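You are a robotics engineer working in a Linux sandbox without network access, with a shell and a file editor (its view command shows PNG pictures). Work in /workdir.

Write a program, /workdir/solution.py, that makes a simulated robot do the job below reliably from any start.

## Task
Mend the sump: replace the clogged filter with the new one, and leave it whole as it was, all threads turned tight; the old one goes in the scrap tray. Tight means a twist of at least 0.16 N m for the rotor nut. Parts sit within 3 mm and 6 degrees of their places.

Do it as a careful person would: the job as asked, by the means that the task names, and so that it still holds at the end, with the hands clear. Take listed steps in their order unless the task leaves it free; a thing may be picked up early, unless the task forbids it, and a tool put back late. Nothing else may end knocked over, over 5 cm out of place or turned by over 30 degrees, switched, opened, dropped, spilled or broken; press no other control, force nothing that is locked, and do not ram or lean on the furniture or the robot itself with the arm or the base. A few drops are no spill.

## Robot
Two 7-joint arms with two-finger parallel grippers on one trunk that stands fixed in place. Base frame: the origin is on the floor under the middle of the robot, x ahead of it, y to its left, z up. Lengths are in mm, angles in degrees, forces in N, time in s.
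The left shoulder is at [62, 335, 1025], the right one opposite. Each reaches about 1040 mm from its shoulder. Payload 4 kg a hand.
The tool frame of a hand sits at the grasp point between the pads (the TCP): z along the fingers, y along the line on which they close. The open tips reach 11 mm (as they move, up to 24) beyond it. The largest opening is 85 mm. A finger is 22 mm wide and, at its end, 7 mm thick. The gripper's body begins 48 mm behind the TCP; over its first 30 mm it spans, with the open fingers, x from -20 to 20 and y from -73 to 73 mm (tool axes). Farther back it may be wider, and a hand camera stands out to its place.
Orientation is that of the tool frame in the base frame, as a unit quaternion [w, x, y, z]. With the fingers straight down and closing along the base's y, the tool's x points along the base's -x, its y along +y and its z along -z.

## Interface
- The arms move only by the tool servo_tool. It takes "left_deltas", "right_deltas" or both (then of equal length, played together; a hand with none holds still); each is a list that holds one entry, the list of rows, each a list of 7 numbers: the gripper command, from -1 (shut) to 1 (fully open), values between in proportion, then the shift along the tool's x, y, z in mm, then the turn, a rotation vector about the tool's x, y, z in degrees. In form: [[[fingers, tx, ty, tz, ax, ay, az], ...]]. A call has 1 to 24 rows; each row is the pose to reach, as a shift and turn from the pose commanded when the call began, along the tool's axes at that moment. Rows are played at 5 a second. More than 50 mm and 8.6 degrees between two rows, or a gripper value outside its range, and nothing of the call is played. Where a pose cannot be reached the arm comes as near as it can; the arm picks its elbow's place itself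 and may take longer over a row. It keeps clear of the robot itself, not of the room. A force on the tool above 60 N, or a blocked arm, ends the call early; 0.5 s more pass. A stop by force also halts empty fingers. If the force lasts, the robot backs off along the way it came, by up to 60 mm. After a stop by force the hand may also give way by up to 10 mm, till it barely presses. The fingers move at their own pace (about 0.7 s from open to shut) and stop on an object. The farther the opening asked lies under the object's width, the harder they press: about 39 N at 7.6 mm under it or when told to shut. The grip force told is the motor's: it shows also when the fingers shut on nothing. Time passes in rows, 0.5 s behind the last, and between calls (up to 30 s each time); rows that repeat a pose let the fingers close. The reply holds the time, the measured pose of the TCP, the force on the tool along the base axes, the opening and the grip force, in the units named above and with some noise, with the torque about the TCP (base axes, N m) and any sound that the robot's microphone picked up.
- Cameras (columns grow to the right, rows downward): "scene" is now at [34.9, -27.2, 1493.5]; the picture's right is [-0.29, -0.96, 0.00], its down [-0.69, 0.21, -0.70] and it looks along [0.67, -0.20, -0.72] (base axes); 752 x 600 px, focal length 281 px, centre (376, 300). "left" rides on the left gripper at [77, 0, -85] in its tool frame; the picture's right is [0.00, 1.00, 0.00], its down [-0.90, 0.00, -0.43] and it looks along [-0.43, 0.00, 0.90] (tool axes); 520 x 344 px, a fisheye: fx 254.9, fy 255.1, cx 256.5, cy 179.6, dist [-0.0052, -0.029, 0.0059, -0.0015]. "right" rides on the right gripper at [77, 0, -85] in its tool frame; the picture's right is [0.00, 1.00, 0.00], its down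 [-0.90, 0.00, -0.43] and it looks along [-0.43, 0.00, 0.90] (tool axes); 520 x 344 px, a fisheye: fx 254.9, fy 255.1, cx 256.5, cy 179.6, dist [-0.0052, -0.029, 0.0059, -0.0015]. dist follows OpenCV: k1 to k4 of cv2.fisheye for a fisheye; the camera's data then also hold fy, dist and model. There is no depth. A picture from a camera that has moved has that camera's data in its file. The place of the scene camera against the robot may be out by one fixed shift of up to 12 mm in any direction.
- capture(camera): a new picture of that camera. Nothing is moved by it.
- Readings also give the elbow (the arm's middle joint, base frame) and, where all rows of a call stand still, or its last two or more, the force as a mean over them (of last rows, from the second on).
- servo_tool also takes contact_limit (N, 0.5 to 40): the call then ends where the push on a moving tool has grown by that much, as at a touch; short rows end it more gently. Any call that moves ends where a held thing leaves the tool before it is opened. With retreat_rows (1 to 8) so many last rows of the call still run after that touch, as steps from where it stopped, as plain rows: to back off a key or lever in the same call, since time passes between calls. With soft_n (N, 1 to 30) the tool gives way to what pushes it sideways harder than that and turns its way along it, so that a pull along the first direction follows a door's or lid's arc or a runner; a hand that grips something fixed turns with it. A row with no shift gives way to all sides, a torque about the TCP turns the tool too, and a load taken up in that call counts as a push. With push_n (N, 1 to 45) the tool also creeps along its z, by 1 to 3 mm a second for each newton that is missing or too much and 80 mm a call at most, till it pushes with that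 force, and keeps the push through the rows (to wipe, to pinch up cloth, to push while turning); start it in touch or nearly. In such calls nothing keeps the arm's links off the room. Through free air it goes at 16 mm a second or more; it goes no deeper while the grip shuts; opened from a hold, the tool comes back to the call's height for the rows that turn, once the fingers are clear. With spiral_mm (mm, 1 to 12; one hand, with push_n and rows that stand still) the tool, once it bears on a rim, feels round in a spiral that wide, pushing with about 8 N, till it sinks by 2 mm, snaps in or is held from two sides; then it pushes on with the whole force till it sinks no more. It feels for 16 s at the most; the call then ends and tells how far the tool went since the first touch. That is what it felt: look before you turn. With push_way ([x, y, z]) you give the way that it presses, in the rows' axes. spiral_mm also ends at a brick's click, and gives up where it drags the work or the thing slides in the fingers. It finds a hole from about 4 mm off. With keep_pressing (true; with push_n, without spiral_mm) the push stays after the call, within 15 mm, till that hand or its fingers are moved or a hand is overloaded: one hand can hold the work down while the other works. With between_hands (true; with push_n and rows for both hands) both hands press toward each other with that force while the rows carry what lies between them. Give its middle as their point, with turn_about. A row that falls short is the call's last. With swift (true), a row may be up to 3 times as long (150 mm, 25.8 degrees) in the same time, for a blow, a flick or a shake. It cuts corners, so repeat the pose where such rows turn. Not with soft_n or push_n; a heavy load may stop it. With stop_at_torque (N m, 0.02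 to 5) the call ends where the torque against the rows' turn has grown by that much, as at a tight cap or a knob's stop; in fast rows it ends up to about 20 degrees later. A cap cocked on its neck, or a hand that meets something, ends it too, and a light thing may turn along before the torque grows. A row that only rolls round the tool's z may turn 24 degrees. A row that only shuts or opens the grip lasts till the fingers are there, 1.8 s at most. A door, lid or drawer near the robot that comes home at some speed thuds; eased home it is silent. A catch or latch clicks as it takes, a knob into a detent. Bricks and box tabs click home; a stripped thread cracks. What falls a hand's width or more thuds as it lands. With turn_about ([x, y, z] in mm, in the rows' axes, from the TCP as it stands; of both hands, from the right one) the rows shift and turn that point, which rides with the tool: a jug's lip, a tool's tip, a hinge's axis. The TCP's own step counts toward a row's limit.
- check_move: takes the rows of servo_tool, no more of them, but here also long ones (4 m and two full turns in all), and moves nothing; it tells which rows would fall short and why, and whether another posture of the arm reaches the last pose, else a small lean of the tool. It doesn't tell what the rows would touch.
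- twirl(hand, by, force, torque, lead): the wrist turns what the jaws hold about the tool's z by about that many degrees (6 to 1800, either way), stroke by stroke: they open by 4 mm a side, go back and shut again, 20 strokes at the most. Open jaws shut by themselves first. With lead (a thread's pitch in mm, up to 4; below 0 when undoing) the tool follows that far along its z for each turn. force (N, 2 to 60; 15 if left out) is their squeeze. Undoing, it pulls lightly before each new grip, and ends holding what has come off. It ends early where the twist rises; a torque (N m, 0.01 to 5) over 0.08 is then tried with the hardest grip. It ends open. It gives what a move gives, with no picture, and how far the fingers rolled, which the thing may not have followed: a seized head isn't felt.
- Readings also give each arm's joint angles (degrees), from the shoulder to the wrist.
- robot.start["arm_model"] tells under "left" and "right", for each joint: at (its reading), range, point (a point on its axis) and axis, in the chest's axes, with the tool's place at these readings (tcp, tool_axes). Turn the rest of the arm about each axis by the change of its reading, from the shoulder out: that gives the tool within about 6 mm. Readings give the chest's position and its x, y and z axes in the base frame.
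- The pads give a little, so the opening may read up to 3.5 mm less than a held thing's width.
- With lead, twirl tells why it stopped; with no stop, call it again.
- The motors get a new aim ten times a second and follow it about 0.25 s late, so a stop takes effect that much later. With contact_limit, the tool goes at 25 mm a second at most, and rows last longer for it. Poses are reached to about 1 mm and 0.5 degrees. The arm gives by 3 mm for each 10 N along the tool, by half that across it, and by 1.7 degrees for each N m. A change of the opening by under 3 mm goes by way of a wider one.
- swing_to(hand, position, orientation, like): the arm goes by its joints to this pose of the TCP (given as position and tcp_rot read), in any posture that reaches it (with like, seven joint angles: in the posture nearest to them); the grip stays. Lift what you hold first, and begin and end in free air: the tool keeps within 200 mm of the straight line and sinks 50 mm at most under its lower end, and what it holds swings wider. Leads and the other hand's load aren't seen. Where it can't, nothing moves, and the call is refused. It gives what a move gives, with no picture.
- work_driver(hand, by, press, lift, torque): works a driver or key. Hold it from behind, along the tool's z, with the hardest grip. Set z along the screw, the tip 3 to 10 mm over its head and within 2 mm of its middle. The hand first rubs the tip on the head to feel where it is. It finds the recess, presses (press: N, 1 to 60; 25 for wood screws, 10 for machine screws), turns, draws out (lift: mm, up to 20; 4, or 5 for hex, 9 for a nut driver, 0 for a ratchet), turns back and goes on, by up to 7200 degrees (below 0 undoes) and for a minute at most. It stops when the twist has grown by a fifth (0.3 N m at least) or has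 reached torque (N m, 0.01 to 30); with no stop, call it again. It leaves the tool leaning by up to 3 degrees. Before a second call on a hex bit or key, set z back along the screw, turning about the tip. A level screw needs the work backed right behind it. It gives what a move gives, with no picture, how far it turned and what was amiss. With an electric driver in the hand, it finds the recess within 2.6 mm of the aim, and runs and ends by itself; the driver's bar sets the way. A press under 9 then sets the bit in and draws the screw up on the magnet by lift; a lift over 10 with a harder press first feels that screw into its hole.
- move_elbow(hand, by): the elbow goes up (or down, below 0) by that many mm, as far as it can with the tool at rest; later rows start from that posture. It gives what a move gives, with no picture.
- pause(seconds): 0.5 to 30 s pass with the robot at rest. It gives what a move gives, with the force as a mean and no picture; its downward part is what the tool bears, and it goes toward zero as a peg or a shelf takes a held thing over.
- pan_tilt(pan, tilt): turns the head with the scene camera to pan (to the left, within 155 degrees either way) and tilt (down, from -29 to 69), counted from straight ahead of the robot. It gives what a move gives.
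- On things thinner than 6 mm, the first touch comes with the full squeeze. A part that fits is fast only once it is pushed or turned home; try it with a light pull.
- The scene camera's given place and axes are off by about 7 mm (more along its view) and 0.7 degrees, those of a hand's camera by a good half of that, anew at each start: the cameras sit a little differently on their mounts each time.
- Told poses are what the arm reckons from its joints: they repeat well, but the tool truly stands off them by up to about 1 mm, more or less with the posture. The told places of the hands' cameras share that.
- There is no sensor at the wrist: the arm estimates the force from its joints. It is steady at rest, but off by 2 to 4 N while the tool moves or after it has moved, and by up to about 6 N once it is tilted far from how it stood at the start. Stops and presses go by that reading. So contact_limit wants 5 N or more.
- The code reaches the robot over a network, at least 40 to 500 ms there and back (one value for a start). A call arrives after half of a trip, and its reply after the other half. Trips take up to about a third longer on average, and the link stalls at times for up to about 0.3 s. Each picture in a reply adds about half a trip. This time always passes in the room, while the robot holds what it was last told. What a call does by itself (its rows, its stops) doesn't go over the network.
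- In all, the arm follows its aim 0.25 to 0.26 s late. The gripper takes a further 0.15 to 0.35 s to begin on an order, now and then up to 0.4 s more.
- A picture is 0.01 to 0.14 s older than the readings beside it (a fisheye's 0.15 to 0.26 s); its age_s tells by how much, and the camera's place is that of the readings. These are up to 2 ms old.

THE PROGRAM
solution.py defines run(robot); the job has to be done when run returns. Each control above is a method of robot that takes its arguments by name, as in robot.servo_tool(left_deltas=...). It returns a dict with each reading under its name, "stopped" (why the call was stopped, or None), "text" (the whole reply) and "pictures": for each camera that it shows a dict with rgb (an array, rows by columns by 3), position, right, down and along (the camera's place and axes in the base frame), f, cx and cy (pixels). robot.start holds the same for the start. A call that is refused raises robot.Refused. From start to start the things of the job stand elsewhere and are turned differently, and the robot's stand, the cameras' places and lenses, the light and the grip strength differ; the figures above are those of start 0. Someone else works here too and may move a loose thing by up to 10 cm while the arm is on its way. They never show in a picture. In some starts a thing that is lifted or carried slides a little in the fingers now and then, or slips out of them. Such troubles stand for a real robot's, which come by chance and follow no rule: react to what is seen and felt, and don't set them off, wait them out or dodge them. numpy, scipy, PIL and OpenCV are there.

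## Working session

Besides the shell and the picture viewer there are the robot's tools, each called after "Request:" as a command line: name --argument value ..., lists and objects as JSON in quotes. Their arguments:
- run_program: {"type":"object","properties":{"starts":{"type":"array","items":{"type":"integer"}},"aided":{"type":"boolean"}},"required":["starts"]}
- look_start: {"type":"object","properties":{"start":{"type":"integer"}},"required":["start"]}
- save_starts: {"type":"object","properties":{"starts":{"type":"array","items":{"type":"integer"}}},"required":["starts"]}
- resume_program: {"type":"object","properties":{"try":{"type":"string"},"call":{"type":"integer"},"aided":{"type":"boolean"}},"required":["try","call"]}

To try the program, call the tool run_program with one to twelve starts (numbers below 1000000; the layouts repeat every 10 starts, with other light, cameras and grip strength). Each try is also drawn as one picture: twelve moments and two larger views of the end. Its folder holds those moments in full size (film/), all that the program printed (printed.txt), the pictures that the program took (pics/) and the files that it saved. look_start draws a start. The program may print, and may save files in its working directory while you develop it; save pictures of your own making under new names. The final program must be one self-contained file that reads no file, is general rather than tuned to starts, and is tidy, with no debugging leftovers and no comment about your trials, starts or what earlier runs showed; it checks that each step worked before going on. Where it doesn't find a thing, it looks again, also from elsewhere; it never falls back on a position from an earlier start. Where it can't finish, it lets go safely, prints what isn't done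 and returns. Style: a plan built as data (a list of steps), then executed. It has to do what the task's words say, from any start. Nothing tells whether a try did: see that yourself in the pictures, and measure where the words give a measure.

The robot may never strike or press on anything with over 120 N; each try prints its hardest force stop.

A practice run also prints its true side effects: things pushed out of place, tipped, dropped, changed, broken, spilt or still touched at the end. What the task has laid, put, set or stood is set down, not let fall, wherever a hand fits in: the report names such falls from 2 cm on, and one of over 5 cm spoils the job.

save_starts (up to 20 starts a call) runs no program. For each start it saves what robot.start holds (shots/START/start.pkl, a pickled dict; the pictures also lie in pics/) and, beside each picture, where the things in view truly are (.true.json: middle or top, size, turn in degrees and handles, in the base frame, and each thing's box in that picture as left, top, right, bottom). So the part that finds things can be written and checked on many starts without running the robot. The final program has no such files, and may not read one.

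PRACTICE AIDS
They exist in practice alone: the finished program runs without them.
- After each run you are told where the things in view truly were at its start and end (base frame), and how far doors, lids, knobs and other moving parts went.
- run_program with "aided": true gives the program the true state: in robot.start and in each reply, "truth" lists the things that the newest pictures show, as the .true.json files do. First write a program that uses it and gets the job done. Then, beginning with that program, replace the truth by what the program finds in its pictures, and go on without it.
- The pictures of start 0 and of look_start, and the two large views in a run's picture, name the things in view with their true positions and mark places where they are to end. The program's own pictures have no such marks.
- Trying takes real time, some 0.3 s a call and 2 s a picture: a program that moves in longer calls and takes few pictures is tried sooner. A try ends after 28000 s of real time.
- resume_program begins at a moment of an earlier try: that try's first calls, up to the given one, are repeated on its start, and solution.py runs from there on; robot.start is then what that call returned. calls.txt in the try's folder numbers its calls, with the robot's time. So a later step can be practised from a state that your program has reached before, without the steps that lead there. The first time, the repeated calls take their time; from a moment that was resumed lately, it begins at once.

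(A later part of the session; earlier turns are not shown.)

```bash
cd /workdir && cat src/3_vision.py
```

```text
# ---------------------------------------------------------------- vision

TABLE_CHROMA = np.array([-0.19, -0.135])       # log(R/G), log(B/G) of the bench top
FREE = (30.0, 30.0, 30.0, 30.0, 30.0, 30.0)    # leeway of a fit: shifts along and turns about x, y, z
LEVEL = (30.0, 30.0, 0.3, 0.0, 0.0, 30.0)


def chroma(rgb):
    logs = np.log(cv2.GaussianBlur(rgb.astype(np.float32), (0, 0), 1.0) + 6)
    return logs[..., [0, 2]] - logs[..., [1]]


def vivid(colours):
    """The colours, with hue counting for more than brightness."""
    mean = colours.mean(-1, keepdims=True)
    return mean * np.float32(0.58) + (colours - mean) * np.float32(1.5)


def colour_cast(rgb):
    """The camera's colour cast, judged by the green bench top."""
    ab = chroma(rgb)
    green = (ab.sum(-1) < -0.2) & (ab.max(-1) < 0.03) & (rgb[..., 1] > 45)
    return np.median(ab[green], axis=0) - TABLE_CHROMA if green.sum() > 500 else np.zeros(2)


def camera_pose(picture):
    axes = np.array([picture["right"], picture["down"], picture["along"]], float).T
    return Pose(picture["position"], Rotation.from_matrix(axes).as_matrix())


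class View:
    """A picture with its camera, and the maps that outlines are scored on."""

    def __init__(self, picture, cast):
        self.rgb = np.asarray(picture["rgb"])
        self.told = self.camera = camera_pose(picture)
        self.focal = np.array([picture["f"], picture.get("fy", picture["f"])])
        self.centre = np.array([picture["cx"], picture["cy"]])
        self.dist = picture.get("dist") if picture.get("model") == "fisheye" else None
        self.chroma = chroma(self.rgb) - np.float32(cast)
        self.smooth = cv2.GaussianBlur(self.rgb.astype(np.float32), (0, 0), 0.7) + 18
        self.tone = vivid(np.log(self.smooth))
        self.usable = np.zeros(self.rgb.shape[:2], np.uint8)
        self.usable[3:-3, 3:-3] = 1
        if self.dist is not None:
            rows, columns = np.indices(self.usable.shape)
            self.usable[np.hypot(columns - self.centre[0], rows - self.centre[1]) > 1.02 * self.focal[0]] = 0
        self.hand, self.maps = None, {}

    def mask(self, points):
        """Leave out the patch of the picture that the points span."""
        hull = cv2.convexHull(self.project(points).round().astype(np.int32))
        cv2.fillConvexPoly(self.usable, hull, 0)
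        cv2.polylines(self.usable, [hull], True, 0, 3)
        self.maps = {}

    def mask_fingers(self, width):
        for b in finger_boxes(width):
            corners = self.hand(list(itertools.product(b[0:2], b[2:4], b[4:6])))
            self.mask((corners[:, None] + corners[None]).reshape(-1, 3) / 2)

    def project(self, points):
        q = (points - self.camera.p) @ self.camera.R
        if self.dist is None:
            return q[..., :2] / np.maximum(q[..., 2:], 1.0) * self.focal + self.centre
        r = np.hypot(q[..., 0], q[..., 1]) + 1e-9
        t = np.minimum(np.arctan2(r, q[..., 2]), 1.6)
        return q[..., :2] * (t * self.distortion(t) / r)[..., None] * self.focal + self.centre

    def distortion(self, t):
        t2, k = t * t, self.dist
        return 1 + t2 * (k[0] + t2 * (k[1] + t2 * (k[2] + t2 * k[3])))

    def ray(self, pixel):
        m = (np.asarray(pixel, float) - self.centre) / self.focal
        if self.dist is not None:
            t = d = np.linalg.norm(m) + 1e-9
            for _ in range(10):
                t = d / self.distortion(t)
            m = m * math.tan(t) / d
        return unit(self.camera.R @ np.r_[m, 1.0])

    def on_level(self, pixel, z):
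        ray = self.ray(pixel)
        return self.camera.p + ray * (z - self.camera.p[2]) / min(ray[2], -1e-3)

    def at(self, image, pixels):
        rows, columns = self.usable.shape
        return image[np.clip(pixels[..., 1] + 0.5, 0, rows - 1).astype(np.int32),
                     np.clip(pixels[..., 0] + 0.5, 0, columns - 1).astype(np.int32)]

    def likeness(self, colour):
        """How much each pixel is of that colour, from 0 to 1."""
        if colour not in self.maps:
            a, b = self.chroma[..., 0], self.chroma[..., 1]
            lit = ramp(self.rgb[..., 1], 20, 35)
            self.maps[colour] = np.float32({
                "green": lambda: ramp(a + b, -0.14, -0.22) * ramp(np.maximum(a, b), 0.02, -0.04) * lit,
                "grey": lambda: ramp(np.hypot(a + 0.01, b - 0.05), 0.19, 0.12),
                "orange": lambda: ramp(a, 0.22, 0.36) * ramp(b + 0.3 * a, -0.02, -0.12),
                "red": lambda: ramp(a, 0.3, 0.5) * ramp(b + 0.3 * a, -0.05, 0.05),
                "blue": lambda: ramp(b - a, 0.24, 0.38) * ramp(b, 0.1, 0.2),
                "brown": lambda: ramp(a - b, 0.1, 0.22) * ramp(a, -0.02, 0.04) * ramp(a, 0.45, 0.3),
            }[colour]())
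        return self.maps[colour]

    def blobs(self, colour, least=8):
        """Middles and areas of the patches of a colour, the largest first."""
        mask = np.uint8(self.likeness(colour) > 0.5) & self.usable
        _, _, stats, middles = cv2.connectedComponentsWithStats(mask)
        found = [(m, s[cv2.CC_STAT_AREA]) for m, s in zip(middles[1:], stats[1:])]
        return sorted((f for f in found if f[1] >= least), key=lambda f: -f[1])

    def field(self, colour, blur):
        """Per pixel: the edges' direction (as a doubled angle), the colour's slope, and use."""
        if (colour, blur) not in self.maps:
            gx, gy = (cv2.Sobel(self.tone, cv2.CV_32F, dx, 1 - dx, scale=0.125) for dx in (1, 0))
            xx, yy, xy = (gx * gx).sum(-1), (gy * gy).sum(-1), (gx * gy).sum(-1)
            gain = np.tanh(np.sqrt(xx + yy) / 0.035) / (xx + yy + 1e-4) * self.usable
            edges = cv2.GaussianBlur(np.dstack([(xx - yy) * gain, 2 * xy * gain]), (0, 0), blur)
            edges *= math.hypot(1, blur / 1.5)
            edges /= np.maximum(1, np.linalg.norm(edges, axis=-1, keepdims=True))
            like = cv2.GaussianBlur(self.likeness(colour), (0, 0), blur)
            slope = [cv2.Sobel(like, cv2.CV_32F, dx, 1 - dx, scale=0.31 * math.hypot(blur, 1))
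                     for dx in (1, 0)]
            self.maps[colour, blur] = np.dstack([edges, *slope, np.float32(self.usable)])
        return self.maps[colour, blur]

    def normals(self, points, tangents):
        """Pixels of edge points and their normals; those of a silhouette point outward."""
        pixels = self.project(points)
        t = unit(self.project(points + 0.5 * tangents) - pixels)
        return pixels, np.stack([-t[..., 1], t[..., 0]], -1)

    def nearest_edges(self, pixels, normals, reach):
        """Distance along each normal to the likeliest edge in the picture, and its weight."""
        steps = np.arange(-reach - 1, reach + 1.01, 0.5)
        grid = np.float32(pixels[:, None] + normals[:, None] * steps[:, None])
        tone = cv2.remap(self.smooth, grid[..., 0], grid[..., 1], cv2.INTER_CUBIC)
        tone = vivid(tone / np.maximum(tone.mean(1, keepdims=True), 18))
        slope = np.linalg.norm(tone[:, 2:] - tone[:, :-2], axis=-1)
        before, here, after, steps = slope[:, :-2], slope[:, 1:-1], slope[:, 2:], steps[2:-2]
        merit = ((here >= before) & (here > after)) * np.minimum(here, 0.12) * np.exp(-(steps / reach) ** 2)
        best = np.arange(len(pixels)), merit.argmax(1)
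        bend = np.minimum(before[best] - 2 * here[best] + after[best], -1e-6)
        offset = steps[best[1]] + np.clip(0.25 * (before[best] - after[best]) / bend, -0.25, 0.25)
        return offset, (merit[best] > 0) * ramp(here[best], 0.015, 0.07)


def score_poses(shape, many, views, blur):
    """How well the shape's outline and colour match the views at each of many poses."""
    p, R = many.p, many.R
    total, weight = np.zeros(len(p)), np.zeros(len(p))
    for view in views:
        field, frames = view.field(shape.colour, blur), R
        eye = unit(np.einsum("nij,ni->nj", R, view.camera.p - p) - shape.middle)
        if shape.is_round:
            frames = R @ Rotation.from_rotvec(np.outer(np.arctan2(eye[:, 1], eye[:, 0]), UP)).as_matrix()
            eye = np.c_[np.hypot(eye[:, 0], eye[:, 1]), 0 * eye[:, 0], eye[:, 2]]
        keys, group = np.unique(np.round(eye * (9 if shape.is_round else 3)), axis=0, return_inverse=True)
        for k, key in enumerate(keys):
            members = np.flatnonzero(group.ravel() == k)
            points, tangents, outer = shape.sketch(tuple(key))
            for some in np.array_split(members, 1 + len(members) // 4000):
                turn = frames[some].transpose(0, 2, 1)
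                pixels, normal = view.normals(points @ turn + p[some, None], tangents @ turn)
                c2, s2, gx, gy, use = np.moveaxis(view.at(field, pixels), -1, 0)
                nx, ny = normal[..., 0], normal[..., 1]
                edge = (c2 * (nx * nx - ny * ny) + 2 * s2 * nx * ny) * use
                contrast = -(gx * nx + gy * ny) * use * outer
                total[some] += 0.6 * edge.mean(1) + 0.4 * contrast.sum(1) / max(1, outer.sum())
                weight[some] += use.mean(1)
    return total / np.maximum(weight, 0.5 * weight + 0.3 * len(views))


def colour_share(shape, many, views):
    """At each pose, the share of the shape's core that shows its colour."""
    points = shape.core @ many.R.transpose(0, 2, 1) + many.p[:, None]
    total, weight = 0.0, 1e-6
    for view in views:
        pixels = view.project(points)
        use = view.at(view.usable, pixels)
        like = cv2.dilate(view.likeness(shape.colour), np.ones((5, 5)))
        total, weight = total + (view.at(like, pixels) * use).sum(1), weight + use.sum(1)
    return total / weight


def edge_equations(shape, pose, view, reach):
    """Edge points of the shape, their pixel offsets from the picture's edges, and weights.

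    Also gives how each offset changes as its point moves.
    """
    points, tangents, _ = shape.outline(pose.inv()(view.camera.p))
    points = pose(points)
    pixels, normals = view.normals(points, tangents @ pose.R.T)
    keep = view.at(view.usable, pixels) > 0
    points, pixels, normals = points[keep], pixels[keep], normals[keep]
    if not len(points):
        return points, np.zeros(0), np.zeros(0), points
    offset, weight = view.nearest_edges(pixels, normals, reach)
    rate = np.stack([((view.project(points + d) - pixels) * normals).sum(1) for d in 0.1 * np.eye(3)], 1)
    return points, offset, weight / (1 + (offset / (0.25 * reach)) ** 2), rate / 0.1


def motion_rates(points, rate, pivot, frame):
    """Change of the offsets with shifts along, and turns about, the frame's axes."""
    return np.c_[rate @ frame, np.radians(np.cross(points - pivot, rate) @ frame)]


def moved(pose, step, pivot, frame):
    turn = rot(*(frame @ step[3:]))
    return Pose(pivot + turn @ (pose.p - pivot) + frame @ step[:3], turn @ pose.R)


def refine(shape, pose, views, leeway, frame=np.eye(3), pivot=None, reaches=(4, 3, 2.5, 2, 2)):
    """Fit the pose to the pictures' edges, within a leeway about the pivot."""
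    pivot = pose(shape.middle) if pivot is None else pivot
    leeway, total, start = np.array(leeway, float), np.zeros(6), pose
    for reach in reaches:
        lhs, rhs = np.eye(6), -total
        for view in views:
            points, offset, weight, rate = edge_equations(shape, pose, view, reach)
            J = motion_rates(points, rate, pivot, frame) * leeway
            lhs, rhs = lhs + J.T @ (J * weight[:, None]), rhs + J.T @ (offset * weight)
        total = total + np.linalg.solve(lhs, rhs)
        pose = moved(start, total * leeway, pivot, frame)
    return pose


def support(shape, pose, views):
    """The share of the shape's edges that the pictures show just where they should be."""
    found, count = 0.0, 0
    for view in views:
        _, offset, weight, _ = edge_equations(shape, pose, view, 4)
        found, count = found + (np.minimum(1, 3 * weight) * ramp(abs(offset), 1.6, 0.8)).sum(), count + len(offset)
    return found / max(count, 30)


def search(shape, many, views, spread, frame=np.eye(3), pivot=None, seeds=30):
    """Climb from the likeliest of many poses to where the outline matches best.

    spread: size of the first trial steps, along and about the frame's axes.
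    pivot: the point of the shape that it is turned about.
    """
    many = many[colour_share(shape, many, views) > 0.55]
    if not len(many.p):
        return []
    many = many[np.argsort(-score_poses(shape, many, views, 4.0))[:seeds]]
    n, trials, random = len(many.p), 24, np.random.default_rng(0)
    pivot = shape.middle if pivot is None else pivot
    for blur, size in ((4.0, 1.0), (4.0, 0.8), (2.5, 0.6), (2.5, 0.4), (1.3, 0.3), (1.3, 0.2), (1.3, 0.12)):
        steps = random.normal(size=(n * trials, 6)) * np.array(spread) * size
        steps *= random.random((n * trials, 6)) < 0.6
        steps[::trials] = 0
        many = many[np.repeat(np.arange(n), trials)]
        R = Rotation.from_rotvec(steps[:, 3:] @ frame.T, degrees=True).as_matrix() @ many.R
        many = Pose(many.p + (many.R - R) @ pivot + steps[:, :3] @ frame.T, R)
        scores = score_poses(shape, many, views, blur).reshape(n, trials)
        many, scores = many[np.arange(n) * trials + scores.argmax(1)], scores.max(1)
    return [many[i] for i in np.argsort(-scores)[:4]]


def merit(shape, pose, views):
    """How sure a fit is: about 0.4 for clutter, 0.7 or more for a thing in plain view."""
    return (0.6 * support(shape, pose, views) + 0.5 * score_poses(shape, pose[None], views, 1.3)[0]
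            - 0.3 * (1 - colour_share(shape, pose[None], views)[0]))


def resting_poses(part, tilt, level, places, step):
    """Poses of a part that lies at this tilt on a level surface, its middle over the places."""
    shape, lean = part.shape, rot(x=tilt)
    lift = level - (shape.hull @ lean.T)[:, 2].min()
    yaws = [0.0] if shape.is_round and tilt in (0, 180) else np.arange(0, 360, step)
    R = np.repeat([rot(z=yaw) @ lean for yaw in yaws], len(places), 0)
    return Pose(np.c_[np.tile(places, (len(yaws), 1)) - (R @ shape.middle)[:, :2], np.full(len(R), lift)], R)


def places_round(centre, radius, step):
    grid = np.mgrid[-radius:radius + 1:step, -radius:radius + 1:step].reshape(2, -1).T
    return grid[np.linalg.norm(grid, axis=1) <= radius] + np.asarray(centre)[:2]


def find_resting(part, views, level, places, tilts):
    """The best pose of a part at rest on a level surface, and its merit."""
    shape, found = part.shape, [(0.0, None)]
    on_top = np.c_[places, np.full(len(places), level + shape.middle[2])]
    near_colour = np.zeros(len(places), bool)
    for view in views:
        like = cv2.dilate(view.likeness(shape.colour) * view.usable, np.ones((15, 15)))
        near_colour |= view.at(like, view.project(on_top)) > 0.5
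    if near_colour.any():
        for tilt in tilts:
            step = min(20.0, 600.0 / shape.radius)
            many = resting_poses(part, tilt, level, places[near_colour], step)
            for pose in search(shape, many, views, (4, 4, 0, 0, 0, step / 2)):
                pose = refine(shape, pose, views, LEVEL)
                found.append((merit(shape, pose, views), pose))
    return max(found, key=lambda f: f[0])


def find_in_hand(part, expected, pads, view):
    """The pose of a held part, which may have slid between the pads."""
    shape, frame = part.shape, view.hand.R
    slides = Pose.stack([moved(expected, np.array([x, 0, z, 0, turn, 0]), pads, frame)
                         for x in (-8, -4, 0, 4, 8) for z in (-4, 0, 4, 8, 12) for turn in range(-40, 41, 5)])
    roll = 0 if shape.is_round else 2
    found = search(shape, slides, [view], (2, 0, 2, 0, 3, roll), frame, expected.inv()(pads))
    fits = [refine(shape, pose, [view], (4, 0.1, 4, 0.1, 4, roll), frame, pads) for pose in [expected] + found]
    return fits[np.argmax([merit(shape, pose, [view]) - 0.04 * bool(i) for i, pose in enumerate(fits)])]


def turned_like(part, pose, other):
    """Of the poses that look alike, the one that is turned most like the other."""
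    turn = twist(pose.R.T @ other.R)
    if part.shape.is_round:
        return pose.spun(turn)
    return pose.spun(180) if part is not STRAINER and abs(turn) > 90 else pose


def calibrate(views, sump, correction, reaches):
    """Fit the hand camera's mounting error and the sump's pose to several views at once."""
    leeway = np.array([5, 5, 5, 0.5, 0.5, 0.5, 20, 20, 20, 0, 0, 10.0])
    total = np.r_[correction.p, rotvec(correction.R), np.zeros(6)] / np.maximum(leeway, 1e-9)
    start = sump
    for reach in reaches:
        lhs, rhs = np.eye(12), -total
        for view in views:
            view.camera = view.told @ correction
            points, offset, weight, rate = edge_equations(WHOLE_SUMP, sump, view, reach)
            J = np.c_[-motion_rates(points, rate, view.camera.p, view.told.R),
                      motion_rates(points, rate, sump.p, np.eye(3))] * leeway
            lhs, rhs = lhs + J.T @ (J * weight[:, None]), rhs + J.T @ (offset * weight)
        total = total + np.linalg.solve(lhs, rhs)
        step = total * leeway
        correction, sump = Pose(step[:3], rot(*step[3:6])), moved(start, step[6:], start.p, np.eye(3))
    for view in views:
        view.camera = view.told @ correction
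    return sump, correction


def triangulate(views, pixels, trust=1e3):
    """The point that the pixels show and, with little trust in its place, the camera's shift."""
    rows, values = [np.c_[np.zeros((3, 3)), trust * np.eye(3)]], [np.zeros(3)]
    for view, pixel in zip(views, pixels):
        ray = view.ray(pixel)
        across = np.eye(3) - np.outer(ray, ray)
        rows.append(np.c_[across, -across @ view.camera.R])
        values.append(across @ view.camera.p)
    solution = np.linalg.lstsq(np.vstack(rows), np.concatenate(values), rcond=None)[0]
    return solution[:3], solution[3:]


def sumps_in(views):
    """Rough poses of the sump from two views: a nut-sized orange patch with blue beside it."""
    found = []
    for blobs in itertools.product(*(view.blobs("orange", 12)[:12] for view in views)):
        nut, _ = triangulate(views, [middle for middle, _ in blobs])
        scales = [length(nut - view.camera.p) / view.focal[0] for view in views]
        miss = sum(length(view.project(nut) - b[0]) * s for view, b, s in zip(views, blobs, scales))
        sizes = np.array([2 * math.sqrt(b[1] / math.pi) * s for b, s in zip(blobs, scales)])
        to_nut = [nut - view.on_level(middle, nut[2] - 55) for view in views for middle, _ in view.blobs("blue", 12)]
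        to_nut = [v for v in to_nut if abs(length(v[:2]) - (POST_X - WELL_X)) < 35]
        if miss < 40 and abs(sizes - 31).max() < 10 and to_nut:
            R = rot(z=bearing(to_nut[0]))
            found.append((abs(sizes - 31).sum() + 0.2 * miss, Pose(nut - R @ NUT_MIDDLE, R)))
    return [pose for _, pose in sorted(found, key=lambda f: f[0])]
```

```bash
cd /workdir && cat src/4_arm.py src/5_bench.py
```

```text
# ---------------------------------------------------------------- the arm

WRIST_BEHIND = 309.5
MAX_WRIST_REACH = 722.0
MAX_WIND = 135.0


class Trouble(Exception):
    """A move did not go as planned; looking again and another try may mend it."""


def hand_rotation(yaw, lean=(0.0, 0.0, 0.0)):
    return rot(*lean) @ rot(z=yaw) @ FINGERS_DOWN


def lean_and_yaw(R):
    return swing(-UP, R[:, 2]), twist(R @ FINGERS_DOWN)


class Arm:
    """One arm.  Every move is counted from the measured pose, so errors do not add up."""

    def __init__(self, robot, side):
        self.robot, self.side = robot, side
        self.sign = 1.0 if side == "left" else -1.0
        chest = Pose(robot.start["chest position"], np.array(robot.start["chest axes"]).T)
        self.shoulder = chest(robot.start["arm_model"][side]["point"][1])
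        self.read(robot.start)
        self.opening = self.width

    def read(self, reply):
        w, x, y, z = reply[self.side + "_tcp_rot"]
        self.pose = Pose(reply[self.side + "_position"], Rotation.from_quat([x, y, z, w]).as_matrix())
        self.width = reply[self.side + "_width"]
        self.joints = reply[self.side + "_joint angles"]
        return reply["stopped"]

    def to_wrist(self, pose):
        return pose.p - WRIST_BEHIND * pose.axis - self.shoulder

    def heading(self, point):
        return bearing(point - self.shoulder)

    def wind(self, pose):
        """About how far the last joint is wound from the middle of its range."""
        return wrap(twist(pose.R @ FINGERS_DOWN) - bearing(self.to_wrist(pose)) - 180)

    def strain(self, pose, lift=0.0):
        """How awkward the pose is; infinite where it cannot be reached, or not lifted from."""
        reach = np.maximum(length(self.to_wrist(pose)), length(self.to_wrist(pose.raised(lift))))
        wind, lean = abs(self.wind(pose)), 180 - pose.tilt
        cost = lean + 0.1 * wind + 0.4 * np.maximum(0, reach - 700)
        return np.where((300 < reach) & (reach < MAX_WRIST_REACH) & (wind < MAX_WIND) & (lean < 82),
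                        cost, np.inf)

    def within_reach(self, pose):
        """The pose, drawn level toward the shoulder as far as reach needs."""
        wrist = self.to_wrist(pose)
        excess = length(wrist[:2]) - math.sqrt(max(MAX_WRIST_REACH ** 2 - wrist[2] ** 2, 0))
        return pose.shifted(-max(excess, 0) * unit(wrist * [1, 1, 0]))

    def facing(self, point, back=0.0, wind=0.0, lean=0.0):
        """The pose with the tool's axis through the point, leaning outward as far as reach needs."""
        heading = self.heading(point)
        for outward in np.arange(lean, 50, 3.0):
            pose = Pose(point, hand_rotation(heading + 180 + wind, rot(z=heading) @ [0, -outward, 0]))
            if length(self.to_wrist(pose.backed(back))) < MAX_WRIST_REACH - 12:
                break
        return self.within_reach(pose.backed(back))

    def play(self, poses, **options):
        """Run through the poses; returns why the arm stopped early, or None."""
        fingers = float(np.clip(self.opening / 42.5 - 1, -1, 1))
        for i in range(0, len(poses), 24):
            base = self.pose.inv()
            rows = [[fingers, *map(float, step.p), *map(float, rotvec(step.R))]
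                    for step in (base @ pose for pose in poses[i:i + 24])]
            try:
                stopped = self.read(self.robot.servo_tool(**{self.side + "_deltas": [rows]}, **options))
            except self.robot.Refused as refusal:
                stopped = str(refusal)
            if stopped:
                return stopped
        return None

    def path(self, start, goal, step):
        """Poses from start to goal, turning the way round that the last joint allows."""
        (lean0, yaw0), (lean1, yaw1) = lean_and_yaw(start.R), lean_and_yaw(goal.R)
        wound = -self.sign * self.joints[6]
        turn = wrap(yaw1 - yaw0)
        if abs(turn) > 30:
            turn = (self.wind(goal) - wound - wrap(self.wind(start) - wound)
                    + wrap(bearing(self.to_wrist(goal)) - bearing(self.to_wrist(start))))
        n = math.ceil(max(length(goal.p - start.p) / step, (abs(turn) + length(lean1 - lean0)) / 7.0, 1))
        return [Pose(start.p + (goal.p - start.p) * t,
                     hand_rotation(yaw0 + turn * t, lean0 + (lean1 - lean0) * t))
                for t in np.arange(1, n + 1) / n]

    def move(self, goal, step=30.0, **options):
        return self.play(self.path(self.pose, goal, step) + [goal], **options)

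    def settle(self, goal, tolerance=0.35):
        """Take out the little that is left between the measured pose and the goal."""
        for _ in range(3):
            if max(self.pose.apart(goal)) < tolerance or self.move(goal, 2.0):
                break

    def swing(self, goal):
        """Go to the pose by the joints, into the plain elbow-up posture."""
        x, y, z, w = map(float, Rotation.from_matrix(goal.R).as_quat())
        like = [-self.sign * bearing(self.to_wrist(goal)), 10, 0, 85, 0, 85, -self.sign * self.wind(goal)]
        try:
            self.read(self.robot.swing_to(hand=self.side, position=[float(v) for v in goal.p],
                                          orientation=[w, x, y, z], like=[float(v) for v in like]))
        except self.robot.Refused:
            self.move(goal)

    def set_opening(self, opening):
        self.opening = opening
        return self.play([self.pose])

    def twirl(self, by, **options):
        stopped = self.read(self.robot.twirl(hand=self.side, by=by, force=30, **options))
        return stopped or ""


# ---------------------------------------------------------------- the bench

CELL = 5.0
TALLEST_THING = 62.0
ON_BENCH, IN_TRAY, IN_SUMP = "on the bench", "in the scrap tray", "in the sump"


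class Bench:
    """What stands where, where there is room, and how a part can be gripped."""

    def __init__(self, sump, arm):
        self.sump, self.arm, self.level = sump, arm, sump.p[2]
        self.seats = {part: sump @ part.seat for part in (NUT, ROTOR, BASKET, STRAINER, OLD_FILTER)}
        self.where = dict(self.seats)
        self.seats[NEW_FILTER] = self.seats[OLD_FILTER]
        self.kept = {}      # room that is kept for parts still to come off
        self.origin = sump.p[:2] - 900
        x, y = np.mgrid[0:1800:CELL, 0:1800:CELL] + self.origin[:, None, None]
        self.cells = np.dstack([x, y, np.full(x.shape, self.level)])
        self.green = np.zeros(x.shape, np.uint8)

    def add_view(self, view):
        """Note where the view shows the bare bench top."""
        steep = length(self.cells - view.camera.p) < 2.6 * (view.camera.p[2] - self.level)
        bare = view.at(view.likeness("green") * view.usable, view.project(self.cells)) > 0.5
        self.green |= np.uint8(steep & bare)

    def index(self, points):
        cell = np.clip(np.round((points[..., :2] - self.origin) / CELL), 0, len(self.cells) - 1)
        return tuple(np.moveaxis(cell.astype(int), -1, 0))

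    def footprint(self, shape, pose):
        outline = cv2.convexHull(np.int32(np.c_[self.index(pose(shape.hull))[::-1]]))
        return cv2.fillConvexPoly(np.zeros_like(self.green), outline, 1) > 0

    def top(self):
        """The cells of the bench top, whether covered or not."""
        _, labels, stats, _ = cv2.connectedComponentsWithStats(self.green)
        largest = np.uint8(labels == 1 + stats[1:, cv2.CC_STAT_AREA].argmax())
        return cv2.fillConvexPoly(np.zeros_like(largest), cv2.convexHull(cv2.findNonZero(largest)), 1)

    def open_ground(self, places):
        """Those of the places at which a loose thing can stand on the bench."""
        ground = cv2.dilate(self.top(), np.ones((9, 9))) > 0
        housing = HOUSING.gap(self.sump.inv()(np.c_[places, np.full(len(places), self.level + 20)]))
        return places[ground[self.index(places)] & (housing > 5)]

    def clearance(self, bodies, but=None):
        """The least gap between the (shape, pose) bodies and what stands on the bench."""
        things = [(HOUSING, self.sump)] + [(p.shape, pose) for p, pose in self.where.items() if p is not but]
        return min(min(self.height(*body), *(gap_between(*body, *thing) for thing in things))
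                   for body in bodies)

    def height(self, shape, pose):
        return pose(shape.hull)[:, 2].min() - self.level

    def hand_fits(self, part, hand, opening, margin):
        """Whether the open hand can come to this pose along its own axis."""
        shape = hand_shape(opening)
        return all(self.clearance([(shape, hand.backed(back))], part) >= least
                   for back, least in ((0, 0.5), (7, margin), (25, margin), (45, margin)))

    def spots(self, part, tilts=(0,)):
        """Poses in which the part can be put on the bench, and how poor each one is."""
        free = cv2.morphologyEx(self.green, cv2.MORPH_CLOSE, np.ones((3, 3)))
        free[self.footprint(HOUSING, self.sump)] = 0
        for other, pose in [*self.where.items(), *self.kept.items()]:
            if other is not part and self.height(other.shape, pose) < 10:
                free[self.footprint(other.shape, pose)] = 0
        room, inside = (CELL * cv2.distanceTransform(m, cv2.DIST_L2, 5) for m in (free, self.top()))
        places = self.cells[::3, ::3][room[::3, ::3] > 20][:, :2]
        reach = length(places - self.arm.shoulder[:2])
        places = places[(reach > 380) & (reach < 780)]
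        poses, costs = [], []
        for tilt in tilts:
            many = resting_poses(part, tilt, self.level, places, 15.0)
            low, high = part.shape.hull.min(0), part.shape.hull.max(0)
            points = np.array(list(itertools.product(*map(np.linspace, low, high, (7, 5, 2)))))
            under = self.index(points @ many.R.transpose(0, 2, 1) + many.p[:, None])
            margin, outward = room[under].min(1), many.p - self.arm.shoulder
            reach = length(outward[:, :2])
            cost = (-np.minimum(margin, 35) - 0.4 * np.minimum(inside[under].min(1), 90)
                    + 0.12 * np.maximum(0, reach - 590) + 0.2 * np.maximum(0, reach - 680)
                    + 0.02 * length(many.p - self.sump.p) + 0.5 * tilt)
            if not part.shape.is_round:
                cost += 12 * abs(np.sin(np.radians(many.yaw - bearing(outward))))
            best = np.argsort(cost)
            best = best[margin[best] >= 10][:80 if part.shape.is_round else 800]
            for i, spin in itertools.product(best, ALL_ROUND if part.shape.is_round and not tilt else [0]):
                poses.append(many[i].spun(spin))
                costs.append(cost[i])
        return poses, np.array(costs)

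    def targets(self, part, to):
        """Poses that the part may be brought to, and how poor each one is."""
        if to == ON_BENCH:
            return self.spots(part)
        place = self.seats[part] if to == IN_SUMP else self.where[TRAY].raised(TRAY_FLOOR)
        poses = [place.spun(spin) for spin in (ALL_ROUND if part.shape.is_round else [0])]
        return poses, np.zeros(len(poses))

    def lift_from(self, part, pose):
        """How far the part must rise from this pose before it can be carried."""
        seat = self.seats[part]
        if length((pose.p - seat.p)[:2]) < 10:
            return max(seat.p[2] + part.entry + 8 - pose.p[2], 10)
        return max(TALLEST_THING + 15 - self.height(part.shape, pose), 10)

    def plan(self, part, pose, grips, targets, held=False):
        """The least awkward (grip, opening, target) that takes the part from its pose to a target."""
        poses, costs = targets
        if not poses:
            return None
        many, options = Pose.stack(poses), []
        for grip in grips:
            here = 0.0 if held else self.arm.strain(pose @ grip.pose, self.lift_from(part, pose))
            if np.isfinite(here):
                there = costs + self.arm.strain(many @ grip.pose, self.lift_from(part, poses[0]))
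                if np.isfinite(there.min()):
                    options.append((here + there.min(), grip, there))
        options.sort(key=lambda option: option[0])
        for play, margin in ((16, 6), (9, 2)):
            for _, grip, there in options:
                opening = round(grip.width + play)
                if held or (gap_between(hand_shape(opening), grip.pose, part.shape, Pose()) > 0.5
                            and self.hand_fits(part, pose @ grip.pose, opening, margin)):
                    for i in np.argsort(there)[:40]:
                        if np.isfinite(there[i]) and self.hand_fits(part, poses[i] @ grip.pose, opening, margin):
                            return grip, opening, poses[i]
        return None

    def keep_room(self, parts):
        """Keep room on the bench for each of the parts, in this order of choice."""
        built_in = {part: self.where.pop(part) for part in parts}
        for part in parts:
            plan = self.plan(part, self.seats[part], part.grips, self.spots(part))
            if plan:
                self.kept[part] = plan[2]
        self.where.update(built_in)
```

```bash
cd /workdir && cat src/6_lookout.py src/7_job.py
```

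```text
# ---------------------------------------------------------------- getting about and finding things

MAYBE, SURE, CERTAIN = 0.5, 0.6, 0.72      # merits of a fit
STAND_OFF = 45.0                           # from a grip back to where the hand has a last look
SURVEY_VIEWS = [(190, 0, 0), (70, -90, 0), (70, -90, 28), (70, 0, 28), (70, 90, 28), (70, 90, 0), (60, 0, 0)]


class Scout:
    """Moves the working hand through free air, and finds things with its camera."""

    def __init__(self, robot):
        self.robot = robot
        self.arms = [Arm(robot, side) for side in ("left", "right")]
        self.casts = {name: colour_cast(np.asarray(picture["rgb"]))
                      for name, picture in robot.start["pictures"].items()}
        self.mounts = {arm: arm.pose.inv() @ camera_pose(robot.start["pictures"][arm.side])
                       for arm in self.arms}
        self.correction = Pose()
        self.arm = self.bench = self.held = self.grip = None

    def capture(self, camera):
        return View(self.robot.capture(camera=camera)["pictures"][camera], self.casts[camera])

    def snap(self, arm=None):
        arm = arm or self.arm
        view = self.capture(arm.side)
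        view.camera = view.told @ self.correction
        view.hand = arm.pose = view.told @ self.mounts[arm].inv()
        view.mask_fingers(arm.width)
        if self.bench:
            self.bench.add_view(view)
        return view

    def held_pose(self, hand):
        return hand @ self.grip.pose.inv()

    def check_hold(self):
        if self.held and self.arm.width < self.grip.width - 6:
            self.bench.where[self.held], self.held = self.held_pose(self.arm.pose), None
            raise Trouble("it slipped out of the fingers")

    def check_free(self, stopped):
        self.check_hold()
        if stopped:
            raise Trouble(f"the arm was stopped: {stopped}")

    def passes(self, hand, height):
        """Whether the hand, and what it holds, is clear of everything and high enough here."""
        opening = self.arm.width if self.held else max(self.arm.width, self.arm.opening)
        bodies = [(hand_shape(min(round(opening), 85)), hand)]
        if self.held:
            bodies.append((self.held.shape, self.held_pose(hand)))
        return (min(self.bench.height(*body) for body in bodies) >= height
                and self.bench.clearance(bodies, self.held) >= 7)

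    def travel(self, goal):
        """Go to the goal by a way no higher than it need be."""
        arm, start = self.arm, self.arm.pose
        shift, turn = start.apart(goal)
        height = TALLEST_THING + 10 if shift > 25 or turn > 20 else 0
        for z in np.arange(min(start.p[2], goal.p[2]), self.bench.level + 400, 10):
            up, over = (arm.within_reach(pose.raised(max(0, z - pose.p[2]))) for pose in (start, goal))
            if all(self.passes(hand, height) for hand in [up] + arm.path(up, over, 15)):
                break
        else:
            raise Trouble("there is no free way")
        rows = []
        if self.held and start.apart(up)[0] > 2:
            self.check_free(arm.move(up, 5, contact_limit=25))
        elif start.apart(up)[0] > 2:
            rows += arm.path(start, up, 15) + [up]
        rows += arm.path(up, over, 30) + [over]
        if over.apart(goal)[0] > 2:
            rows += arm.path(over, goal, 12) + [goal]
        self.check_free(arm.play(rows))
        if max(arm.pose.apart(goal)) > 8:
            raise Trouble("the arm does not get there")

    def look_at(self, point, wind=0.0):
        if not self.held:
            self.arm.opening = 85
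        for back in range(130, 300, 20):
            hand = self.arm.facing(point, back, wind)
            if self.passes(hand, TALLEST_THING + 25):
                break
        self.travel(hand)
        return self.snap()

    def sight_sump(self):
        """Rough poses of the sump, from high views in which an orange nut lies by a blue basket."""
        pan = self.robot.start["head pan, tilt"][0]
        for turn, outward in ((0, 18), (30, 0), (-30, 35), (0, -10)):
            for arm in self.arms:
                aside = arm.shoulder + rot(z=arm.sign * outward) @ [400, 0, 110]
                arm.swing(arm.facing(aside, lean=22))
            if turn or outward < 0:
                self.robot.pan_tilt(pan=pan + turn, tilt=45)
            scene = self.capture("scene")
            for arm in reversed(self.arms):
                for sump in sumps_in([scene, self.snap(arm)]):
                    yield sump, scene

    def measure_sump(self, rough):
        """The sump's pose, fitted together with the camera's mounting; None if it is not a sump."""
        arm, views, pixels = self.arm, [], []
        for back, wind, lean in SURVEY_VIEWS:
            self.check_free(arm.move(arm.facing(rough((0, 0, STUD_Z + 3)), back, wind, lean)))
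            view = self.snap()
            expected = view.project(rough(NUT_MIDDLE))
            blobs = [middle for middle, _ in view.blobs("orange", 120) if length(middle - expected) < 70]
            if not blobs:
                return None, views
            views.append(view)
            pixels.append(min(blobs, key=lambda middle: length(middle - expected)))
        nut, shift = triangulate(views, pixels, trust=0.05)
        for view in views:
            view.camera = view.told @ Pose(shift)
        turns = [rough.R @ rot(z=turn) for turn in np.arange(-24, 25, 1.5)]
        sump = max((Pose(nut - R @ NUT_MIDDLE, R) for R in turns), key=lambda s: support(WHOLE_SUMP, s, views))
        sump, correction = calibrate(views, sump, Pose(shift), (5, 4, 4, 3, 3, 2, 2, 2))
        if support(WHOLE_SUMP, sump, views) < 0.4:
            return None, views
        self.correction = correction
        return sump, views

    def survey(self):
        """Find the sump and the things round it, and keep room for the parts that come off."""
        for rough, scene in self.sight_sump():
            self.arm = min(self.arms, key=lambda arm: length(arm.shoulder - rough.p))
            sump, views = self.measure_sump(rough)
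            if sump:
                break
        else:
            raise Trouble("the sump is not to be seen")
        bench = self.bench = Bench(sump, self.arm)
        for view in views:
            bench.add_view(view)
        for part in (LEAFLET, NEW_FILTER, TRAY):
            score, pose = max((self.find_on_bench(part, [view], sump.p, 700, part.rests[:1])
                               for view in views[::2] + [scene] * (part is TRAY)), key=lambda f: f[0])
            if score > MAYBE:
                bench.where[part] = pose
        self.locate(NEW_FILTER)
        self.locate(TRAY)
        bench.keep_room([STRAINER, ROTOR, BASKET, NUT])

    def find_on_bench(self, part, views, centre, radius, tilts):
        places = places_round(centre, radius, 6 if part.shape.radius < 150 else 12)
        view = views[-1]
        places = places[length(places - view.camera.p[:2]) < 2.2 * (view.camera.p[2] - self.bench.level)]
        return find_resting(part, views, self.bench.level, self.bench.open_ground(places), tilts)

    def find_seated(self, part, views):
        seat = self.bench.seats[part]
        pose = refine(part.exposed, seat, views, (2, 2, 0.2, 0, 0, 0 if part.shape.is_round else 2))
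        return merit(part.exposed, pose, views), pose

    def guesses(self, part, views, near):
        """Fits of the part to the views, beginning with the likeliest places."""
        bench = self.bench
        if part in bench.seats and length((near.p - bench.seats[part].p)[:2]) < 25:
            yield self.find_seated(part, views)
        if part is not TRAY and TRAY in bench.where and length(near.p - bench.where[TRAY].p) < 200:
            floor = bench.where[TRAY].raised(TRAY_FLOOR).p
            yield find_resting(part, views, floor[2], places_round(floor, 60, 6), part.rests)
        yield self.find_on_bench(part, views, near(part.shape.middle), 18, part.rests[:1])
        yield self.find_on_bench(part, views, near(part.shape.middle), 400, part.rests)

    def recognise(self, part, views, near):
        """The best fit of the part to the views, and its merit."""
        best = (0.0, None)
        for guess in self.guesses(part, views, near):
            best = max(best, guess, key=lambda f: f[0])
            if best[0] > CERTAIN:
                break
        score, pose = best
        return score, pose and turned_like(part, pose, near)

    def locate(self, part):
        """Look for the part where it was last, then all over the bench."""
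        bench = self.bench
        last = bench.where.get(part, bench.sump)
        centre = last(part.shape.middle)
        sweep = bench.open_ground(places_round(centre, 880, 220))
        sweep = sweep[length(sweep - self.arm.shoulder[:2]) < 850]
        sweep = [(np.r_[xy, bench.level + 60], 0) for xy in sweep[np.argsort(length(sweep - centre[:2]))]]
        for point, wind in [(centre, 0), (centre, 80), (centre, -80)] + sweep:
            score, pose = self.recognise(part, [self.look_at(point, wind)], last)
            if score > MAYBE and (score < SURE or length(pose(part.shape.middle) - point) > 60):
                score, pose = self.recognise(part, [self.look_at(pose(part.shape.middle), wind - 40)], pose)
            if score > SURE:
                bench.where[part] = pose
                return pose
        raise Trouble(f"the {part.name} is not to be seen")


# ---------------------------------------------------------------- handling the parts

TRIES = 7
TOUCH = 7.0             # the push that ends a careful move
PITCH = 1.25
TIGHT = 0.35            # N m, about twice what the nut needs


class Job(Scout):
    """Picks the parts up, and puts them down or builds them in."""

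    def place_of(self, part, pose):
        bench = self.bench
        if length(pose.p - bench.seats[part].p) < 4:
            return IN_SUMP
        x, y, z = bench.where[TRAY].inv()(pose(part.shape.middle))
        if abs(x) < 55 and abs(y) < 45 and z < 45:
            return IN_TRAY
        return ON_BENCH if bench.height(part.shape, pose) < 2.5 else None

    def creep(self, goal, step):
        """Move till the goal or a touch; returns how far short of the goal the hand stopped."""
        stopped = self.arm.move(goal, step, contact_limit=TOUCH)
        self.check_hold()
        return self.arm.pose.apart(goal)[0] if stopped else 0.0

    def choose_grip(self, part, to):
        """A grip that takes the part to its goal or else to a better pose on the bench."""
        bench = self.bench
        pose = bench.where[part]
        if part.shape.is_round:
            side = np.cross(UP, pose.axis if 20 < pose.tilt < 160 else pose.p - self.arm.shoulder)
            pose = bench.where[part] = pose.spun(bearing(side @ pose.R) - 90)
        straight = [grip for grip in part.grips if grip.lean == 0]
        grips = straight if part is NUT and self.on_stud(pose) else part.grips
        plan = bench.plan(part, pose, straight if part is NUT and to == IN_SUMP else grips,
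                          bench.targets(part, to))
        if plan:
            return to, plan
        plan = bench.plan(part, pose, grips, bench.spots(part, part.rests[:2]))
        if plan:
            return ON_BENCH, plan
        raise Trouble("it cannot be gripped where it lies")

    def on_stud(self, pose):
        x, y, z = self.bench.seats[NUT].inv()(pose.p)
        return math.hypot(x, y) < 4 and z < 12

    def pick(self, part, to):
        """Grip the part and lift it; returns where it can go with that grip."""
        arm, bench = self.arm, self.bench
        for _ in range(4):
            via, (grip, arm.opening, target) = self.choose_grip(part, to)
            before = bench.where[part]
            self.travel((before @ grip.pose).backed(STAND_OFF))
            score, pose = self.recognise(part, [self.snap()], before)
            if score < MAYBE:
                raise Trouble("it is no longer where it was seen")
            bench.where[part] = pose
            if max(before.apart(pose)) < 6:
                break
        else:
            raise Trouble("it is not seen twice in the same place")
        hand = pose @ grip.pose
        self.check_free(arm.move(hand.backed(STAND_OFF - 15), 8))
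        arm.settle(hand.backed(STAND_OFF - 15), 0.8)
        if self.creep(hand, 4) > 2.5 and self.creep(hand, 2) > 2.5:
            raise Trouble("the fingers met something on the way to it")
        arm.settle(hand)
        arm.set_opening(0)
        if abs(arm.width - grip.width + 1) > 4:
            self.let_go(grip.width)
            raise Trouble("the fingers did not close on it as they should")
        in_hand = arm.pose.inv() @ pose
        in_hand = in_hand.shifted([0, -in_hand([0, 0, grip.pose([0, 0, 12])[2]])[1], 0])
        self.held, self.grip = part, grip._replace(pose=in_hand.inv())
        self.gripped(part, pose)
        if part is NUT and self.on_stud(pose):
            self.unscrew()
        rise = bench.lift_from(part, self.held_pose(arm.pose))
        self.check_free(arm.move(arm.pose.raised(rise), 5, contact_limit=25))
        return via, target

    def gripped(self, part, pose):
        pass

    def unscrew(self):
        for _ in range(6):
            stopped = self.arm.twirl(-720, lead=-PITCH)
            if "come off" in stopped:
                return
        self.held = None
        raise Trouble("it does not come off")

    def refit_grip(self, view):
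        """See how the part sits in the fingers now; returns whether it has slid."""
        expected = self.held_pose(view.hand)
        pads = view.hand([0, 0, tip_reach(self.grip.width) - PAD_DEPTH])
        pose = find_in_hand(self.held, expected, pads, view)
        shift, turn = expected.apart(pose)
        if shift < 1.2 and turn < 1.5:
            return False
        self.grip = self.grip._replace(pose=pose.inv() @ view.hand)
        return True

    def refit_tray(self, view):
        """See where the tray is now; returns whether it has been moved."""
        before = self.bench.where[TRAY]
        view.mask(self.held_pose(view.hand)(self.held.shape.hull))
        score, pose = self.recognise(TRAY, [view], before)
        self.bench.where[TRAY] = pose if score > MAYBE else self.locate(TRAY)
        return length(self.bench.where[TRAY].p - before.p) > 10

    def put(self, to, target=None):
        """Carry what is held to its goal and leave it there; returns whether it is seen there."""
        arm, bench, part = self.arm, self.bench, self.held
        for looks_left in (2, 1, 0):
            if target is None:
                plan = bench.plan(part, None, [self.grip], bench.targets(part, to), held=True)
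                if not plan:
                    raise Trouble(f"as it is held it cannot be put {to}")
                target = plan[2]
            self.travel((target @ self.grip.pose).raised(bench.lift_from(part, target)))
            if not looks_left:
                break
            view = self.snap()
            slid = self.refit_grip(view)
            if to == IN_TRAY and self.refit_tray(view):
                target = None
            elif not slid:
                break
            elif not bench.plan(part, None, [self.grip], ([target], np.zeros(1)), held=True):
                target = None
        if to == IN_SUMP:
            self.insert(target)
        else:
            self.set_down(target)
        bench.kept.pop(part, None)
        self.let_go(self.grip.width)
        view = self.snap()
        score, pose = self.recognise(part, [view], bench.where[part])
        if score > MAYBE:
            bench.where[part] = pose
        return score > MAYBE and self.place_of(part, pose) == to

    def set_down(self, target):
        hand = target @ self.grip.pose
        if self.creep(hand.raised(6), 5) > 3 and self.creep(hand.raised(6), 3) > 3:
            raise Trouble("something is in the way under it")
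        self.creep(hand.raised(-5), 1.5)

    def insert(self, target):
        arm, part = self.arm, self.held
        hand = target @ self.grip.pose
        home = 11 if part is NUT else 1.8
        arm.settle(hand.raised(part.entry + 6))
        for _ in range(4):
            self.creep(hand.raised(-4), 2.5)
            if arm.pose.p[2] - hand.p[2] < home:
                break
            arm.play([arm.pose] * 3, push_n=10, spiral_mm=4, push_way=[float(v) for v in -UP @ arm.pose.R])
            self.check_hold()
            hand = Pose(np.r_[arm.pose.p[:2], hand.p[2]], hand.R)
        else:
            raise Trouble("it does not go in")
        if part is NUT:
            self.screw_on()

    def screw_on(self):
        self.held = None
        for _ in range(5):
            if "torque" in self.arm.twirl(720, lead=PITCH, torque=TIGHT):
                break
        self.bench.where[NUT] = self.held_pose(self.arm.pose)
        if "torque" not in self.arm.twirl(60, lead=PITCH, torque=TIGHT):
            self.let_go(self.grip.width)
            raise Trouble("it does not get tight")

    def let_go(self, width):
        """Open the fingers and draw them back."""
        arm = self.arm
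        if self.held:
            self.bench.where[self.held], self.held = self.held_pose(arm.pose), None
        arm.set_opening(width + 10)
        arm.move(arm.within_reach(arm.pose.backed(STAND_OFF)), 8)

    def bring(self, part, to):
        """Get the part to its goal, trying again after each trouble."""
        for _ in range(TRIES):
            try:
                if self.held:
                    self.put(ON_BENCH)
                if self.place_of(part, self.locate(part)) == to != IN_SUMP:
                    return
                via, target = self.pick(part, to)
                if self.put(via, target) and via == to:
                    return
            except Trouble as trouble:
                print(f"{part.name}: {trouble}")
        raise Trouble(f"the {part.name} could not be put {to}")

    def withdraw(self):
        """Put down what is still held, and take the hand away."""
        if self.held:
            self.creep(self.arm.pose.raised(-250), 4)
            self.let_go(self.arm.width)
        if self.bench:
            self.travel(self.arm.facing(self.arm.shoulder + [400, 0, 90]))


# ---------------------------------------------------------------- the plan

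PLAN = [
    ("find the sump, the new filter and the tray", Job.survey, ()),
    ("unscrew the rotor nut", Job.bring, (NUT, ON_BENCH)),
    ("lift off the spray rotor", Job.bring, (ROTOR, ON_BENCH)),
    ("take out the basket", Job.bring, (BASKET, ON_BENCH)),
    ("lift off the strainer", Job.bring, (STRAINER, ON_BENCH)),
    ("put the clogged filter in the scrap tray", Job.bring, (OLD_FILTER, IN_TRAY)),
    ("put the new filter in", Job.bring, (NEW_FILTER, IN_SUMP)),
    ("put the strainer back", Job.bring, (STRAINER, IN_SUMP)),
    ("put the basket back", Job.bring, (BASKET, IN_SUMP)),
    ("put the spray rotor back", Job.bring, (ROTOR, IN_SUMP)),
    ("screw the rotor nut on tight", Job.bring, (NUT, IN_SUMP)),
]


def run(robot):
    job = Job(robot)
    for number, (_, action, arguments) in enumerate(PLAN):
        try:
            action(job, *arguments)
        except Trouble as trouble:
            print(f"Stopped: {trouble}. Not done: " + "; ".join(step[0] for step in PLAN[number:]) + ".")
            break
    else:
        print("The filter is replaced and the sump is whole again.")
    try:
        job.withdraw()
    except Trouble as trouble:
        print(f"The hand could not be taken away: {trouble}.")
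```

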